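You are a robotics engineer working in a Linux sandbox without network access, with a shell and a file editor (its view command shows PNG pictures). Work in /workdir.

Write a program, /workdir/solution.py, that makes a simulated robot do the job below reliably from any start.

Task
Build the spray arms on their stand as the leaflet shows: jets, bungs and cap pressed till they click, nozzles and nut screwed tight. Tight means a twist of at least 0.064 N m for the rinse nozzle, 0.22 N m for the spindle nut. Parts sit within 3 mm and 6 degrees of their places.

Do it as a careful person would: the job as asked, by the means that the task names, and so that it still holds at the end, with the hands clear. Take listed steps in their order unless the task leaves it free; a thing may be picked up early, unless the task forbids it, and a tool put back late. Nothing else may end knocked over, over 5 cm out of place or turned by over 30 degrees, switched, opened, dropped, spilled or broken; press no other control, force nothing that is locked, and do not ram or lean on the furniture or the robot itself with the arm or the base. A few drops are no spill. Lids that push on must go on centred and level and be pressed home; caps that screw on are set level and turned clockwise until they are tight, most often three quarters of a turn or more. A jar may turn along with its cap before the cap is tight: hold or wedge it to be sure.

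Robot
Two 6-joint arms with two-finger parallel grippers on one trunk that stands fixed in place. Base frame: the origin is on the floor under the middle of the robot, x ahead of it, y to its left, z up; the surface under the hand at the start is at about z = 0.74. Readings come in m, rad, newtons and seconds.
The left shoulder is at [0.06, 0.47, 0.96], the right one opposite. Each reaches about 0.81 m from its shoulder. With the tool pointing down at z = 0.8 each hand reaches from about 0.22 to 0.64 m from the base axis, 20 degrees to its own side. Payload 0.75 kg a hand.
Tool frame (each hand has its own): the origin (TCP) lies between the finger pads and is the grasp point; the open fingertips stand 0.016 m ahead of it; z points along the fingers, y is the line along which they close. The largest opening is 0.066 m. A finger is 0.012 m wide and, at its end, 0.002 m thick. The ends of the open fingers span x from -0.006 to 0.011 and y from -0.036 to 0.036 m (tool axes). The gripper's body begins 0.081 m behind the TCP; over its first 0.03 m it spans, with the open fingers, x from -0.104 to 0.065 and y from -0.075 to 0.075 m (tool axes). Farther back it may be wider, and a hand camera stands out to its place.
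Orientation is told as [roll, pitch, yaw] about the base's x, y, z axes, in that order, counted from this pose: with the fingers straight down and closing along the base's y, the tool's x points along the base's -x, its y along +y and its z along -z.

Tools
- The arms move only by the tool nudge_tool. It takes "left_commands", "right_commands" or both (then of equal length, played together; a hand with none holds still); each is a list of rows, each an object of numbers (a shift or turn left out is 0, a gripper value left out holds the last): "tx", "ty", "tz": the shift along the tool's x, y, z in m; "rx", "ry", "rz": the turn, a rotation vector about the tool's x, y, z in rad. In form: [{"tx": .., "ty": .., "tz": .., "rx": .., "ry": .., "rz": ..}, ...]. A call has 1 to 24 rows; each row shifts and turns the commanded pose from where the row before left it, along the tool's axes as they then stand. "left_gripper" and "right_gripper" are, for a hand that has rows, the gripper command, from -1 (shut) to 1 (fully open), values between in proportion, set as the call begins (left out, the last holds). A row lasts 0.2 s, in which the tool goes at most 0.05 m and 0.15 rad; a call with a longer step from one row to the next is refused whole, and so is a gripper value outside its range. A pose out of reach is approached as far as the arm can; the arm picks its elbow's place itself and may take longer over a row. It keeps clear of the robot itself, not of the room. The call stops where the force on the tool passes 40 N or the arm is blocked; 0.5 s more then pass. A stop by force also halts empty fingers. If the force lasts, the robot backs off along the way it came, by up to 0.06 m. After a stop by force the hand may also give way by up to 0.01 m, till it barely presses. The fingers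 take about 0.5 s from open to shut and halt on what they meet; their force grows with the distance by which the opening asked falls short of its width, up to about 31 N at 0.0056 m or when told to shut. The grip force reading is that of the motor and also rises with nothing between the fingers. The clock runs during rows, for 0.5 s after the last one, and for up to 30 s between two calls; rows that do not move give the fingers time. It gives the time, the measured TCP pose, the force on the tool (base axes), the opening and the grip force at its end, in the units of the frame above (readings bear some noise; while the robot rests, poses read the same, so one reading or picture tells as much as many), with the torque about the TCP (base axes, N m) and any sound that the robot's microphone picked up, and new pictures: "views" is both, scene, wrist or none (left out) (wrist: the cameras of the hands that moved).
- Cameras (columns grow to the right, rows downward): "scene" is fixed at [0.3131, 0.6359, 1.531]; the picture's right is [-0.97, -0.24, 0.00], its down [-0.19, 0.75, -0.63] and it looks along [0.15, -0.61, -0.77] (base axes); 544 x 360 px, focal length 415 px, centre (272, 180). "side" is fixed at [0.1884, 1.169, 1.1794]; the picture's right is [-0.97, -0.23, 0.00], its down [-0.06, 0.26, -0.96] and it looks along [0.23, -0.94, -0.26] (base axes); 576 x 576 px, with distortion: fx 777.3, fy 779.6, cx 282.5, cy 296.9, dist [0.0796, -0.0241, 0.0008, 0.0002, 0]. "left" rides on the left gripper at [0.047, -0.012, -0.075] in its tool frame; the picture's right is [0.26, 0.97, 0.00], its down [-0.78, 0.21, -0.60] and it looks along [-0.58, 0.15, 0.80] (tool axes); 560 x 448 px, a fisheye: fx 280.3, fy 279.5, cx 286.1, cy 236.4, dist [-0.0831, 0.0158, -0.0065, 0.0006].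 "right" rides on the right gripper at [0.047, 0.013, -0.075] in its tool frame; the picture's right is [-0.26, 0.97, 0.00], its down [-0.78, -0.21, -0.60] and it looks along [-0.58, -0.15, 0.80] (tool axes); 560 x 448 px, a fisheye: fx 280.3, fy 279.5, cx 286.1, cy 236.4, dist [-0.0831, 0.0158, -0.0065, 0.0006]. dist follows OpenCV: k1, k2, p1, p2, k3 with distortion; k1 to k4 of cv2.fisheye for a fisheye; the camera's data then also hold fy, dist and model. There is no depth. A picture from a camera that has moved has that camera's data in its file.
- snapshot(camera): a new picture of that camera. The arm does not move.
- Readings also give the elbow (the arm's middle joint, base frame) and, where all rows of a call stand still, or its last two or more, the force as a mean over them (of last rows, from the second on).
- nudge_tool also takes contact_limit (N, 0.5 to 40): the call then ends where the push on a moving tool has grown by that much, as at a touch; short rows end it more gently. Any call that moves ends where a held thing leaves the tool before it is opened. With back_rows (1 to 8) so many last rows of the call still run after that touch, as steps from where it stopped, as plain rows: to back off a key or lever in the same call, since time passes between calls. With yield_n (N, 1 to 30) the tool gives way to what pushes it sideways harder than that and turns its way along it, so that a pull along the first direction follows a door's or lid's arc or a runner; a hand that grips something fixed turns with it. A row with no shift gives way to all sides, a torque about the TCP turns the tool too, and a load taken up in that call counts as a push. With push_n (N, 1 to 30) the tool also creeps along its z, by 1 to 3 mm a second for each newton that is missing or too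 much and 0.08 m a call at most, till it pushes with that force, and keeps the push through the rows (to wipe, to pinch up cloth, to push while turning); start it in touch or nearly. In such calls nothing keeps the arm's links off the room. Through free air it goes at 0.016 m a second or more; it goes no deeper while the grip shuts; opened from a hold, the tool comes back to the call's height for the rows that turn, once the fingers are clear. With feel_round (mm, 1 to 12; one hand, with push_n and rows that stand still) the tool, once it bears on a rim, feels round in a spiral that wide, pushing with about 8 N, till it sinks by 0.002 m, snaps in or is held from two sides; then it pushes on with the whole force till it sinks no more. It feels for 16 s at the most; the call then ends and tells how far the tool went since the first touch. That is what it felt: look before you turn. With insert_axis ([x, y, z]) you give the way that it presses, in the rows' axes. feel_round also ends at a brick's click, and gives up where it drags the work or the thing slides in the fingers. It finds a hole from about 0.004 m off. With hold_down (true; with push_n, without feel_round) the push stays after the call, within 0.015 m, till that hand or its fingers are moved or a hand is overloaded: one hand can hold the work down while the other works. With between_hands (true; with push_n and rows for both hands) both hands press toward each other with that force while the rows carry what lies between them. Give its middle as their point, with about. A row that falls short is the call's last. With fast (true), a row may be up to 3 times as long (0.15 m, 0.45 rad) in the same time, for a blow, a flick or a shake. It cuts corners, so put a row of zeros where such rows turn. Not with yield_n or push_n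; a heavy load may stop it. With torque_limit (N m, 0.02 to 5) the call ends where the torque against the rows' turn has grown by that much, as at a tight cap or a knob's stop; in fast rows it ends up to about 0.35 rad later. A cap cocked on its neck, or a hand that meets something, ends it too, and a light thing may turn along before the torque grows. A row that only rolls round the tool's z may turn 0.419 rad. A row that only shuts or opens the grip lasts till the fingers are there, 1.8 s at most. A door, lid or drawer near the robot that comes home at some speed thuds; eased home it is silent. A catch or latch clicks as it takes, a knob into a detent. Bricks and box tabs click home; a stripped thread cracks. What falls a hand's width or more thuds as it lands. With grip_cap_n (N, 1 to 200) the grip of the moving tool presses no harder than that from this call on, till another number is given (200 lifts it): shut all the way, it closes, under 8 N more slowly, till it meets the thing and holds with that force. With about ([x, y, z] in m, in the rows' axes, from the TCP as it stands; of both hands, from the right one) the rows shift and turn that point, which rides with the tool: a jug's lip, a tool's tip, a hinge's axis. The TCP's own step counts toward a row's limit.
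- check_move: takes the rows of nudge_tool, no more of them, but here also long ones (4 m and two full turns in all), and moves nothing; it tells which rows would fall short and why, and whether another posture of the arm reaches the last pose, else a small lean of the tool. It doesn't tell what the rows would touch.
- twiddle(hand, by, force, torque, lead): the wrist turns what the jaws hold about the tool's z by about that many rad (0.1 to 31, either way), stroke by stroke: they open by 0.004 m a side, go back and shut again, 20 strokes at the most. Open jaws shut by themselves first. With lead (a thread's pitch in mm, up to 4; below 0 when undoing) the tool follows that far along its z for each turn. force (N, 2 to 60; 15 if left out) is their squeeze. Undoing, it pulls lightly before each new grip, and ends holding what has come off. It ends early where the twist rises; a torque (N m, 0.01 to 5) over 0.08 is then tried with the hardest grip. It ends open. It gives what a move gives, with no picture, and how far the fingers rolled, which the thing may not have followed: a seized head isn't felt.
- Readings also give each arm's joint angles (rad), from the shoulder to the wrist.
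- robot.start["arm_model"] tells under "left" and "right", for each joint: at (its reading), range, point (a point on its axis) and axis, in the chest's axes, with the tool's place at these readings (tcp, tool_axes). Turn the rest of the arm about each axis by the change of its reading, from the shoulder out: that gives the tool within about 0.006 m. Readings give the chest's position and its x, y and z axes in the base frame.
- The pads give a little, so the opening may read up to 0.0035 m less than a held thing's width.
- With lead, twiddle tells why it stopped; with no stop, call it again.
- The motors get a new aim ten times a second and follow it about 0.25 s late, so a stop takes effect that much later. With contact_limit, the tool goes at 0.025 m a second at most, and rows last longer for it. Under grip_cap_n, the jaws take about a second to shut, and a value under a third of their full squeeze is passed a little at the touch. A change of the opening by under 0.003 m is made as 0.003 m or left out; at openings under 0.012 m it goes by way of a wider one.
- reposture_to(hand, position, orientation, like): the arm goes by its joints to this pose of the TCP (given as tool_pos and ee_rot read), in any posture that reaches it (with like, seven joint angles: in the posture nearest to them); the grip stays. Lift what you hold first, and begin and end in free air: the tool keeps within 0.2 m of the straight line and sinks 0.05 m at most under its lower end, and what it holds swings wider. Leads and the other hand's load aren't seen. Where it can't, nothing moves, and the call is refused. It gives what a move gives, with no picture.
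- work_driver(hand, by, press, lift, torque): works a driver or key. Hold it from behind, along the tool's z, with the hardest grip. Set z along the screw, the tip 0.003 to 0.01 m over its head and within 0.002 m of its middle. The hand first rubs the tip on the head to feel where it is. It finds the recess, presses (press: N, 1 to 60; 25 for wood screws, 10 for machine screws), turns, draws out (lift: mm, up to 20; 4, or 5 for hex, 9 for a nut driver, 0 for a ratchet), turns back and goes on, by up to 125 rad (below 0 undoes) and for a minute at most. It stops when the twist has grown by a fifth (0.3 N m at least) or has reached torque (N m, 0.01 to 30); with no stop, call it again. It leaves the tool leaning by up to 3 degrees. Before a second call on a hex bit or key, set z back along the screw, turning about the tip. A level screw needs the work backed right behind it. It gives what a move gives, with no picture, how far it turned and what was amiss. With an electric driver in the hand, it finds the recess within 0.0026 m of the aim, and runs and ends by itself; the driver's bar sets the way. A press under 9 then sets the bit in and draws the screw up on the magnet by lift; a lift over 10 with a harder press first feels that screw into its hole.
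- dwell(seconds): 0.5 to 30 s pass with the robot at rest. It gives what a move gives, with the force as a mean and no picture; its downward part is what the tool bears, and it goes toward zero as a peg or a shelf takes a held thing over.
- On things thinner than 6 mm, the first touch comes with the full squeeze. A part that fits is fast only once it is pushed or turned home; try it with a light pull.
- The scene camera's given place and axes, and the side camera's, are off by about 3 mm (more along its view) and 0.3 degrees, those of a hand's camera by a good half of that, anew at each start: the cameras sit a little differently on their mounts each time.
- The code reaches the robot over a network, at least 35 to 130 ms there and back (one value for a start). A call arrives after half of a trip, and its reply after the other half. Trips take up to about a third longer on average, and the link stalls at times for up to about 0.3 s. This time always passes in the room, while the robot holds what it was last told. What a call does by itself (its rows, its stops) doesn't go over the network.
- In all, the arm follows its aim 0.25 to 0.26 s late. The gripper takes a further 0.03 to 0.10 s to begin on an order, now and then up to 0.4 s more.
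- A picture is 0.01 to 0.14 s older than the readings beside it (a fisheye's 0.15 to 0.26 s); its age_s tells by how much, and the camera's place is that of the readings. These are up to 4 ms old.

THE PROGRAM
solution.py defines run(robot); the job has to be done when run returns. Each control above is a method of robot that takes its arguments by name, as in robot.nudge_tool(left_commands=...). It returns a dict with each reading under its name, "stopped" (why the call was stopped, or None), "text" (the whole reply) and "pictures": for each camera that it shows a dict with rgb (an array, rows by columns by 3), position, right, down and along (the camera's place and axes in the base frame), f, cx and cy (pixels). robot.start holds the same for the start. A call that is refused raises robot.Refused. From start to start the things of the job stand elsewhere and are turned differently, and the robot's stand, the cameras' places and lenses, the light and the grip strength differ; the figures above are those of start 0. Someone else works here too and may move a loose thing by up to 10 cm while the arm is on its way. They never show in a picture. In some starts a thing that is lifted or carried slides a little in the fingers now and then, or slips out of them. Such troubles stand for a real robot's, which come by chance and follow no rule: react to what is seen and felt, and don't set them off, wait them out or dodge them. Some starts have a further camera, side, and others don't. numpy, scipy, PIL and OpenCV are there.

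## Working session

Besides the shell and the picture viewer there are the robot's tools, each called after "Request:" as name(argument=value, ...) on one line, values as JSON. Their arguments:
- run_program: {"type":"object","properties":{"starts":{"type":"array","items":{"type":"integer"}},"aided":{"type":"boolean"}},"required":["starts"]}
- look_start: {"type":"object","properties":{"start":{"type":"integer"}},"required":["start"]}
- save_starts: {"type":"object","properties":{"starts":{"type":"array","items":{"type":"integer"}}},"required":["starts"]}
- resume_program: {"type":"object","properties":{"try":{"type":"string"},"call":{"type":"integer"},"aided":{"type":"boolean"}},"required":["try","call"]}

Start 0 reads:
time: 0.0
left_tool_pos: [0.2605, 0.1257, 1.0773]
left_ee_rot: [0.014, 0.007, -0.002]
left_contact_force: [0.1, -0.7, -0.2]
left_ft_torque: [0.01, -0.05, 0.03]
left_grip_width: 0.0661
left_grip_force: 0.1
left_joint angles: [1.044, 0.148, 0.0, 1.326, 0.0, 1.682, 1.04]
left_elbow: [0.1121, 0.3811, 1.2479]
right_tool_pos: [0.322, -0.144, 1.0203]
right_ee_rot: [-0.011, 0.009, 0.005]
right_contact_force: [0.6, 0.3, -0.2]
right_ft_torque: [-0.04, 0.0, -0.06]
right_grip_width: 0.0661
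right_grip_force: 0.0
right_joint angles: [0.894, 0.213, 0.0, 1.426, 0.0, 1.515, 0.888]
right_elbow: [0.1359, -0.3749, 1.241]
chest position: [0.0001, -0.0001, 0.9602]
chest axes: [[1.0, 0.0, 0.0], [0.0, 1.0, 0.0], [0.0, 0.0, 1.0]]
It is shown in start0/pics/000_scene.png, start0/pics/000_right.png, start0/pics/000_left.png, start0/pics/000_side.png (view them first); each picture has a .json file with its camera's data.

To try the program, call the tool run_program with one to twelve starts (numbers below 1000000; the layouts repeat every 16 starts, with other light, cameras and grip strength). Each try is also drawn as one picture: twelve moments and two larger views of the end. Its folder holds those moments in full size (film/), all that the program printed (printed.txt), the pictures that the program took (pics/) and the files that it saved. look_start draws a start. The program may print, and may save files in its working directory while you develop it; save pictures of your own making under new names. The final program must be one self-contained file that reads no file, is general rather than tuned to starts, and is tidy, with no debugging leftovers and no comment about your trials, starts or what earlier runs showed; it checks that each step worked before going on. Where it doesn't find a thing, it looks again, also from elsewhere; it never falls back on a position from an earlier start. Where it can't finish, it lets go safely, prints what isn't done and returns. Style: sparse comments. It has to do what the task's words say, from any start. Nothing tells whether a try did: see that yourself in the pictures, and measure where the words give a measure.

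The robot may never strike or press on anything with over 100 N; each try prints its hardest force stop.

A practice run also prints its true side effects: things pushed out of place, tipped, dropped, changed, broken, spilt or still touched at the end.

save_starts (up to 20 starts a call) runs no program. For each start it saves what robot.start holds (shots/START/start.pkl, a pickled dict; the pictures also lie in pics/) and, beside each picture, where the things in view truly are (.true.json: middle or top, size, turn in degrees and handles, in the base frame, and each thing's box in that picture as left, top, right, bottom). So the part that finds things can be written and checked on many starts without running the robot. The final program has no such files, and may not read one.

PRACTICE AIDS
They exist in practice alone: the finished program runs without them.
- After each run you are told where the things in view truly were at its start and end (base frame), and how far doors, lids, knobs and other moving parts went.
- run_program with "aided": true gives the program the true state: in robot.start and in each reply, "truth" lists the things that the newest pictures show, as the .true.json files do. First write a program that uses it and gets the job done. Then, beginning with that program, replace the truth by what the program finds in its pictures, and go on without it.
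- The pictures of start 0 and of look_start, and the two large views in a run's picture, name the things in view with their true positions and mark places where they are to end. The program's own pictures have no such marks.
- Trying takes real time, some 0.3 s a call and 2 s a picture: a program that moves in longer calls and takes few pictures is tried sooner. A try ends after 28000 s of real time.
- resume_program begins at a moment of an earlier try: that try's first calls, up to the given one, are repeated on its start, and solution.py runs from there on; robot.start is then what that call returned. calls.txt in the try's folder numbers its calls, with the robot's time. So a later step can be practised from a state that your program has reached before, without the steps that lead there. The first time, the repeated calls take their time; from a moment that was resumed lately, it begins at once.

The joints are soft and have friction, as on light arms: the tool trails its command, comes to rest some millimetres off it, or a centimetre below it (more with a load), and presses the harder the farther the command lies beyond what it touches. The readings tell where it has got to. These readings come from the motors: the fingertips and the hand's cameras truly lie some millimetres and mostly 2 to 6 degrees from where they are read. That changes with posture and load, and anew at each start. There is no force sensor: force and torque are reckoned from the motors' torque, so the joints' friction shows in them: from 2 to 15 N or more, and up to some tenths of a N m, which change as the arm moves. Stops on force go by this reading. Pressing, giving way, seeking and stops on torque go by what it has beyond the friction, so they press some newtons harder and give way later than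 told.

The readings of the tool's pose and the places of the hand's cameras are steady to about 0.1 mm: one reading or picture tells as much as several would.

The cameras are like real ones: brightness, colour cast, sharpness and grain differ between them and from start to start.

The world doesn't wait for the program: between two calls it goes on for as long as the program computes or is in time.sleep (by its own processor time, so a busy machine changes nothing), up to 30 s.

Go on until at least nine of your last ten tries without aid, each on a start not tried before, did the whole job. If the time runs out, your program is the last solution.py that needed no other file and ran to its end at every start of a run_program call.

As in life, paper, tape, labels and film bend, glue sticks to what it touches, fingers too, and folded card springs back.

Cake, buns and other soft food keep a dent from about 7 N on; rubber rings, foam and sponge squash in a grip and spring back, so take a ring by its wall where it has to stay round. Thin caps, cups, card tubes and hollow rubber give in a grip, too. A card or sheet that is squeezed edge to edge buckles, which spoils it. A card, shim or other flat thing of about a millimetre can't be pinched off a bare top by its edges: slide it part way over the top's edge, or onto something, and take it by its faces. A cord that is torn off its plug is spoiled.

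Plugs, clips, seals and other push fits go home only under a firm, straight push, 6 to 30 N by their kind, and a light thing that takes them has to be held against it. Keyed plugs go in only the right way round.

```bash
cd /workdir; ls -laR . | head -50; for f in start0/pics/*.json; do echo $f; cat $f; echo; done; nproc; free -g; python3 -V
```

```text
.:
total 16
drwxr-xr-x  4 agent agent 4096 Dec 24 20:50 .
drwxr-xr-x 22 root  root  4096 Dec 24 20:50 ..
drwxr-xr-x  2 agent agent 4096 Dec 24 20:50 pics
drwxr-xr-x  3 agent agent 4096 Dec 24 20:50 start0

./pics:
total 8
drwxr-xr-x 2 agent agent 4096 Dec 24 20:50 .
drwxr-xr-x 4 agent agent 4096 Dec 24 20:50 ..

./start0:
total 12
drwxr-xr-x 3 agent agent 4096 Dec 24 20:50 .
drwxr-xr-x 4 agent agent 4096 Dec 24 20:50 ..
drwxr-xr-x 2 agent agent 4096 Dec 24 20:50 pics

./start0/pics:
total 1616
drwxr-xr-x 2 agent agent   4096 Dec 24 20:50 .
drwxr-xr-x 3 agent agent   4096 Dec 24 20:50 ..
-rw-r--r-- 1 agent agent    275 Jan  1  1970 000_left.json
-rw-r--r-- 1 agent agent 360889 Jan  1  1970 000_left.png
-rw-r--r-- 1 agent agent    278 Jan  1  1970 000_right.json
-rw-r--r-- 1 agent agent 400911 Jan  1  1970 000_right.png
-rw-r--r-- 1 agent agent    194 Jan  1  1970 000_scene.json
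-rw-r--r-- 1 agent agent 362413 Jan  1  1970 000_scene.png
-rw-r--r-- 1 agent agent    274 Jan  1  1970 000_side.json
-rw-r--r-- 1 agent agent 497885 Jan  1  1970 000_side.png
start0/pics/000_left.json
{"position": [0.2138, 0.1118, 1.1533], "right": [-0.2538, 0.9671, 0.0141], "down": [0.7813, 0.1963, 0.5926], "along": [0.5703, 0.1614, -0.8055], "f": 280.3, "cx": 286.1, "cy": 236.4, "fy": 279.5, "dist": [-0.0831, 0.0158, -0.0065, 0.0006], "model": "fisheye", "age_s": 0.254}
start0/pics/000_right.json
{"position": [0.2747, -0.1317, 1.0961], "right": [0.2512, 0.9678, -0.0137], "down": [0.7824, -0.1947, 0.5916], "along": [0.5699, -0.1593, -0.8061], "f": 280.3, "cx": 286.1, "cy": 236.4, "fy": 279.5, "dist": [-0.0831, 0.0158, -0.0065, 0.0006], "model": "fisheye", "age_s": 0.185}
start0/pics/000_scene.json
{"position": [0.3131, 0.6359, 1.531], "right": [-0.97, -0.243, 0.0], "down": [-0.1881, 0.7508, -0.6332], "along": [0.1538, -0.6142, -0.774], "f": 415.3, "cx": 272.0, "cy": 180.0, "age_s": 0.045}
start0/pics/000_side.json
{"position": [0.1884, 1.169, 1.1794], "right": [-0.972, -0.235, 0.0], "down": [-0.0619, 0.2561, -0.9647], "along": [0.2267, -0.9376, -0.2635], "f": 777.3, "cx": 282.5, "cy": 296.9, "fy": 779.6, "dist": [0.0796, -0.0241, 0.0008, 0.0002, 0], "model": "radial", "age_s": 0.052}
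2
               total        used        free      shared  buff/cache   available
Mem:               3           0           3           0           0           3
Swap:              0           0           0
Python 3.13.15
```

View /workdir/start0/pics/000_scene.png

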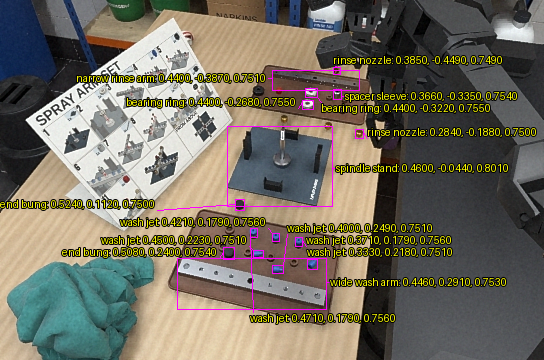

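View /workdir/start0/pics/000_right.png

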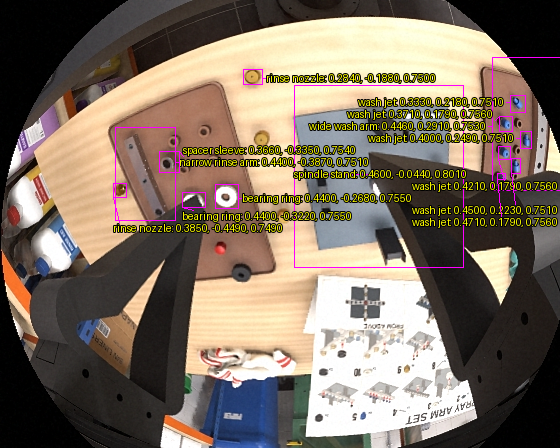

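View /workdir/start0/pics/000_left.png

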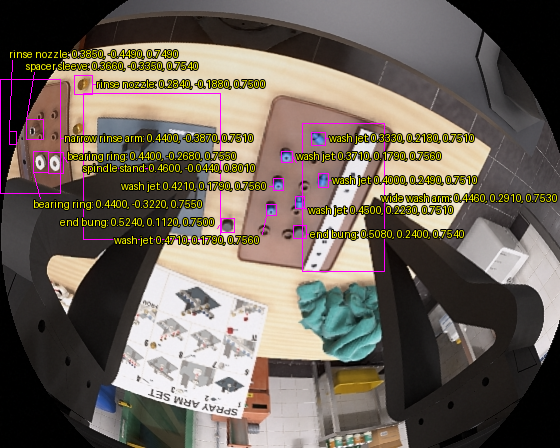

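View /workdir/start0/pics/000_side.png

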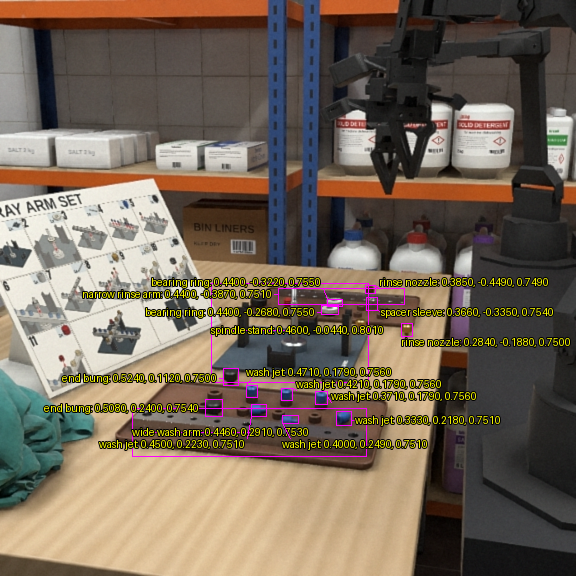

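Request:
save_starts(starts=[0,1,2,3,4,5,6,7,8,9,10,11,12,13,14,15])

```text
shots/0: start.pkl, pics/000_scene.true.json, pics/000_right.true.json, pics/000_left.true.json, pics/000_side.true.json
shots/1: start.pkl, pics/000_scene.true.json, pics/000_right.true.json, pics/000_left.true.json, pics/000_side.true.json
shots/2: start.pkl, pics/000_scene.true.json, pics/000_right.true.json, pics/000_left.true.json, pics/000_side.true.json
shots/3: start.pkl, pics/000_scene.true.json, pics/000_right.true.json, pics/000_left.true.json, pics/000_side.true.json
shots/4: start.pkl, pics/000_scene.true.json, pics/000_right.true.json, pics/000_left.true.json, pics/000_side.true.json
shots/5: start.pkl, pics/000_scene.true.json, pics/000_right.true.json, pics/000_left.true.json, pics/000_side.true.json
shots/6: start.pkl, pics/000_scene.true.json, pics/000_right.true.json, pics/000_left.true.json, pics/000_side.true.json
shots/7: start.pkl, pics/000_scene.true.json, pics/000_right.true.json, pics/000_left.true.json, pics/000_side.true.json
shots/8: start.pkl, pics/000_scene.true.json, pics/000_right.true.json, pics/000_left.true.json, pics/000_side.true.json
shots/9: start.pkl, pics/000_scene.true.json, pics/000_right.true.json, pics/000_left.true.json, pics/000_side.true.json
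shots/10: start.pkl, pics/000_scene.true.json, pics/000_right.true.json, pics/000_left.true.json, pics/000_side.true.json
shots/11: start.pkl, pics/000_scene.true.json, pics/000_right.true.json, pics/000_left.true.json, pics/000_side.true.json
shots/12: start.pkl, pics/000_scene.true.json, pics/000_right.true.json, pics/000_left.true.json, pics/000_side.true.json
shots/13: start.pkl, pics/000_scene.true.json, pics/000_right.true.json, pics/000_left.true.json, pics/000_side.true.json
shots/14: start.pkl, pics/000_scene.true.json, pics/000_right.true.json, pics/000_left.true.json, pics/000_side.true.json
shots/15: start.pkl, pics/000_scene.true.json, pics/000_right.true.json, pics/000_left.true.json, pics/000_side.true.json
```

```bash
cd /workdir; ls shots/*/pics | head -40; cat shots/0/pics/000_scene.true.json; echo; python3 -c "
import pickle
d=pickle.load(open('shots/0/start.pkl','rb'))
for k,v in d.items():
    if k=='pictures':
        for c,p in v.items(): print(c,{a:(b if a!='rgb' else b.shape) for a,b in p.items()})
    else: print(k,v)
"; pip list 2>/dev/null
```

```text
shots/0/pics:
000_left.json
000_left.png
000_left.true.json
000_right.json
000_right.png
000_right.true.json
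000_scene.json
000_scene.png
000_scene.true.json
000_side.json
000_side.png
000_side.true.json

shots/1/pics:
000_left.json
000_left.png
000_left.true.json
000_right.json
000_right.png
000_right.true.json
000_scene.json
000_scene.png
000_scene.true.json
000_side.json
000_side.png
000_side.true.json

shots/10/pics:
000_left.json
000_left.png
000_left.true.json
000_right.json
000_right.png
000_right.true.json
000_scene.json
000_scene.png
000_scene.true.json
000_side.json
000_side.png
{"time_s": 0.0, "things": [{"name": "spindle stand", "centre": [0.46, -0.044, 0.801], "size": [0.22, 0.22, 0.122], "yaw": -90.0, "tilt": 0, "foot_top_z": [0.74, 0.862], "box": [227, 126, 332, 206]}, {"name": "wide wash arm", "centre": [0.446, 0.291, 0.753], "size": [0.3, 0.032, 0.018], "yaw": 0.0, "tilt": 0, "foot_top_z": [0.744, 0.762], "box": [177, 258, 326, 309]}, {"name": "narrow rinse arm", "centre": [0.44, -0.387, 0.751], "size": [0.264, 0.02, 0.014], "yaw": 0.0, "tilt": 0, "foot_top_z": [0.744, 0.758], "box": [272, 70, 359, 90]}, {"name": "bearing ring", "centre": [0.44, -0.268, 0.755], "size": [0.032, 0.032, 0.008], "yaw": 90.0, "tilt": 0, "foot_top_z": [0.751, 0.759], "box": [302, 100, 313, 109]}, {"name": "bearing ring", "centre": [0.44, -0.322, 0.755], "size": [0.032, 0.032, 0.008], "yaw": 90.0, "tilt": 0, "foot_top_z": [0.751, 0.759], "box": [305, 88, 317, 97]}, {"name": "spacer sleeve", "centre": [0.366, -0.335, 0.754], "size": [0.022, 0.022, 0.02], "yaw": 13.0, "tilt": 0, "foot_top_z": [0.744, 0.764], "box": [333, 89, 341, 99]}, {"name": "wash jet", "centre": [0.333, 0.218, 0.751], "size": [0.015, 0.015, 0.021], "yaw": -66.0, "tilt": 90, "foot_top_z": [0.744, 0.759], "box": [307, 259, 317, 269]}, {"name": "wash jet", "centre": [0.371, 0.179, 0.756], "size": [0.015, 0.015, 0.021],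 "yaw": 90.0, "tilt": 0, "foot_top_z": [0.746, 0.767], "box": [295, 237, 302, 246]}, {"name": "wash jet", "centre": [0.4, 0.249, 0.751], "size": [0.015, 0.015, 0.021], "yaw": -153.0, "tilt": 90, "foot_top_z": [0.744, 0.759], "box": [272, 265, 283, 273]}, {"name": "wash jet", "centre": [0.421, 0.179, 0.756], "size": [0.015, 0.015, 0.021], "yaw": 90.0, "tilt": 0, "foot_top_z": [0.746, 0.767], "box": [272, 233, 279, 241]}, {"name": "wash jet", "centre": [0.45, 0.223, 0.751], "size": [0.015, 0.015, 0.021], "yaw": -123.0, "tilt": 90, "foot_top_z": [0.744, 0.759], "box": [253, 250, 263, 257]}, {"name": "wash jet", "centre": [0.471, 0.179, 0.756], "size": [0.015, 0.015, 0.021], "yaw": 90.0, "tilt": 0, "foot_top_z": [0.746, 0.767], "box": [250, 228, 257, 237]}, {"name": "end bung", "centre": [0.508, 0.24, 0.754], "size": [0.022, 0.022, 0.021], "yaw": -103.0, "tilt": 0, "foot_top_z": [0.744, 0.765], "box": [223, 247, 234, 259]}, {"name": "end bung", "centre": [0.524, 0.112, 0.75], "size": [0.022, 0.022, 0.021], "yaw": 56.0, "tilt": 0, "foot_top_z": [0.74, 0.761], "box": [235, 199, 244, 210]}, {"name": "rinse nozzle", "centre": [0.284, -0.188, 0.75], "size": [0.019, 0.019, 0.021], "yaw": 81.0, "tilt": 0, "foot_top_z": [0.74, 0.761], "box": [355, 129, 363, 138]}, {"name": "rinse nozzle", "centre": [0.385, -0.449, 0.749], "size": [0.019, 0.019, 0.021], "yaw": -178.0, "tilt": 90, "foot_top_z": [0.736, 0.762], "box": [333, 67, 340, 74]}]}
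stopped None
text time: 0.0
left_tool_pos: [0.2605, 0.1257, 1.0773]
left_ee_rot: [0.014, 0.007, -0.002]
left_contact_force: [0.1, -0.7, -0.2]
left_ft_torque: [0.01, -0.05, 0.03]
left_grip_width: 0.0661
left_grip_force: 0.1
left_joint angles: [1.044, 0.148, 0.0, 1.326, 0.0, 1.682, 1.04]
left_elbow: [0.1121, 0.3811, 1.2479]
right_tool_pos: [0.322, -0.144, 1.0203]
right_ee_rot: [-0.011, 0.009, 0.005]
right_contact_force: [0.6, 0.3, -0.2]
right_ft_torque: [-0.04, 0.0, -0.06]
right_grip_width: 0.0661
right_grip_force: 0.0
right_joint angles: [0.894, 0.213, 0.0, 1.426, 0.0, 1.515, 0.888]
right_elbow: [0.1359, -0.3749, 1.241]
chest position: [0.0001, -0.0001, 0.9602]
chest axes: [[1.0, 0.0, 0.0], [0.0, 1.0, 0.0], [0.0, 0.0, 1.0]]
time 0.0
left_tool_pos [0.2605, 0.1257, 1.0773]
left_ee_rot [0.014, 0.007, -0.002]
left_contact_force [0.1, -0.7, -0.2]
left_ft_torque [0.01, -0.05, 0.03]
left_grip_width 0.0661
left_grip_force 0.1
left_joint angles [1.044, 0.148, 0.0, 1.326, 0.0, 1.682, 1.04]
left_elbow [0.1121, 0.3811, 1.2479]
right_tool_pos [0.322, -0.144, 1.0203]
right_ee_rot [-0.011, 0.009, 0.005]
right_contact_force [0.6, 0.3, -0.2]
right_ft_torque [-0.04, 0.0, -0.06]
right_grip_width 0.0661
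right_grip_force 0.0
right_joint angles [0.894, 0.213, 0.0, 1.426, 0.0, 1.515, 0.888]
right_elbow [0.1359, -0.3749, 1.241]
chest position [0.0001, -0.0001, 0.9602]
chest axes [[1.0, 0.0, 0.0], [0.0, 1.0, 0.0], [0.0, 0.0, 1.0]]
scene {'position': array([0.3131, 0.6359, 1.531 ]), 'right': array([-0.97 , -0.243,  0.   ]), 'down': array([-0.1881,  0.7508, -0.6332]), 'along': array([ 0.1538, -0.6142, -0.774 ]), 'f': 415.3, 'cx': 272.0, 'cy': 180.0, 'age_s': 0.045, 'rgb': (360, 544, 3)}
right {'position': array([ 0.2747, -0.1317,  1.0961]), 'right': array([ 0.2512,  0.9678, -0.0137]), 'down': array([ 0.7824, -0.1947,  0.5916]), 'along': array([ 0.5699, -0.1593, -0.8061]), 'f': 280.3, 'cx': 286.1, 'cy': 236.4, 'fy': 279.5, 'dist': array([-0.0831,  0.0158, -0.0065,  0.0006]), 'model': 'fisheye', 'age_s': 0.185, 'rgb': (448, 560, 3)}
left {'position': array([0.2138, 0.1118, 1.1533]), 'right': array([-0.2538,  0.9671,  0.0141]), 'down': array([0.7813, 0.1963, 0.5926]), 'along': array([ 0.5703,  0.1614, -0.8055]), 'f': 280.3, 'cx': 286.1, 'cy': 236.4, 'fy': 279.5, 'dist': array([-0.0831,  0.0158, -0.0065,  0.0006]), 'model': 'fisheye', 'age_s': 0.254, 'rgb': (448, 560, 3)}
side {'position': array([0.1884, 1.169 , 1.1794]), 'right': array([-0.972, -0.235,  0.   ]), 'down': array([-0.0619,  0.2561, -0.9647]), 'along': array([ 0.2267, -0.9376, -0.2635]), 'f': 777.3, 'cx': 282.5, 'cy': 296.9, 'fy': 779.6, 'dist': array([ 0.0796, -0.0241,  0.0008,  0.0002,  0.    ]), 'model': 'radial', 'age_s': 0.052, 'rgb': (576, 576, 3)}
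arm_model {'left': {'at': [1.04353, 0.14765, 0.0, 1.32645, 0.00017, 1.68302, 1.04022], 'range': [[-3.05433, 3.05433], [-1.81514, 1.22173], [0.0, 0.0], [0.03491, 3.10669], [-3.05433, 3.05433], [-1.8326, 2.19911], [-3.05433, 3.05433]], 'point': [[0.06, 0.47, -0.048], [0.06, 0.47, 0.0], [0.06, 0.47, 0.0], [0.1119, 0.3809, 0.288], [0.212, 0.2089, 0.3073], [0.2621, 0.1229, 0.3169], [0.2613, 0.1243, 0.2122]], 'axis': [[0.0, 0.0, -1.0], [0.8642, 0.5032, 0.0], [0.0, 0.0, 0.0], [0.8642, 0.5032, 0.0], [-0.5009, 0.8601, -0.0964], [0.8642, 0.5032, -0.0002], [0.0081, -0.0134, 0.9999]], 'slides': [False, False, False, False, False, False, False], 'tcp': [0.2606, 0.1256, 0.1172], 'tool_axes': [[-1.0, 0.0025, 0.0073], [0.0026, 0.9999, 0.0134], [-0.0073, 0.0134, -0.9999]]}, 'right': {'at': [0.89361, 0.21345, 0.0, 1.42663, 0.00035, 1.51582, 0.88785], 'range': [[-3.05433, 3.05433], [-1.81514, 1.22173], [0.0, 0.0], [0.03491, 3.10669], [-3.05433, 3.05433], [-1.8326, 2.19911], [-3.05433, 3.05433]], 'point': [[0.06, -0.47, -0.0481], [0.06, -0.47, 0.0], [0.06, -0.47, 0.0], [0.1363, -0.3751, 0.2806], [0.2613, -0.2197, 0.2668], [0.3238, -0.1419, 0.2599], [0.3229, -0.143, 0.1551]], 'axis': [[0.0, 0.0, 1.0], [-0.7793, 0.6267, 0.0], [0.0, 0.0, 0.0], [-0.7793, 0.6267, 0.0], [0.6252, 0.7774, -0.0691], [-0.7793, 0.6267, 0.0004], [-0.0092, -0.0107, -0.9999]], 'slides': [False, False, False, False, False, False, False], 'tcp': [0.3221, -0.1441, 0.0601], 'tool_axes': [[-1.0, -0.0048, 0.0084], [-0.0049, 0.9999, -0.0107], [-0.0084, -0.0107, -0.9999]]}}
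```

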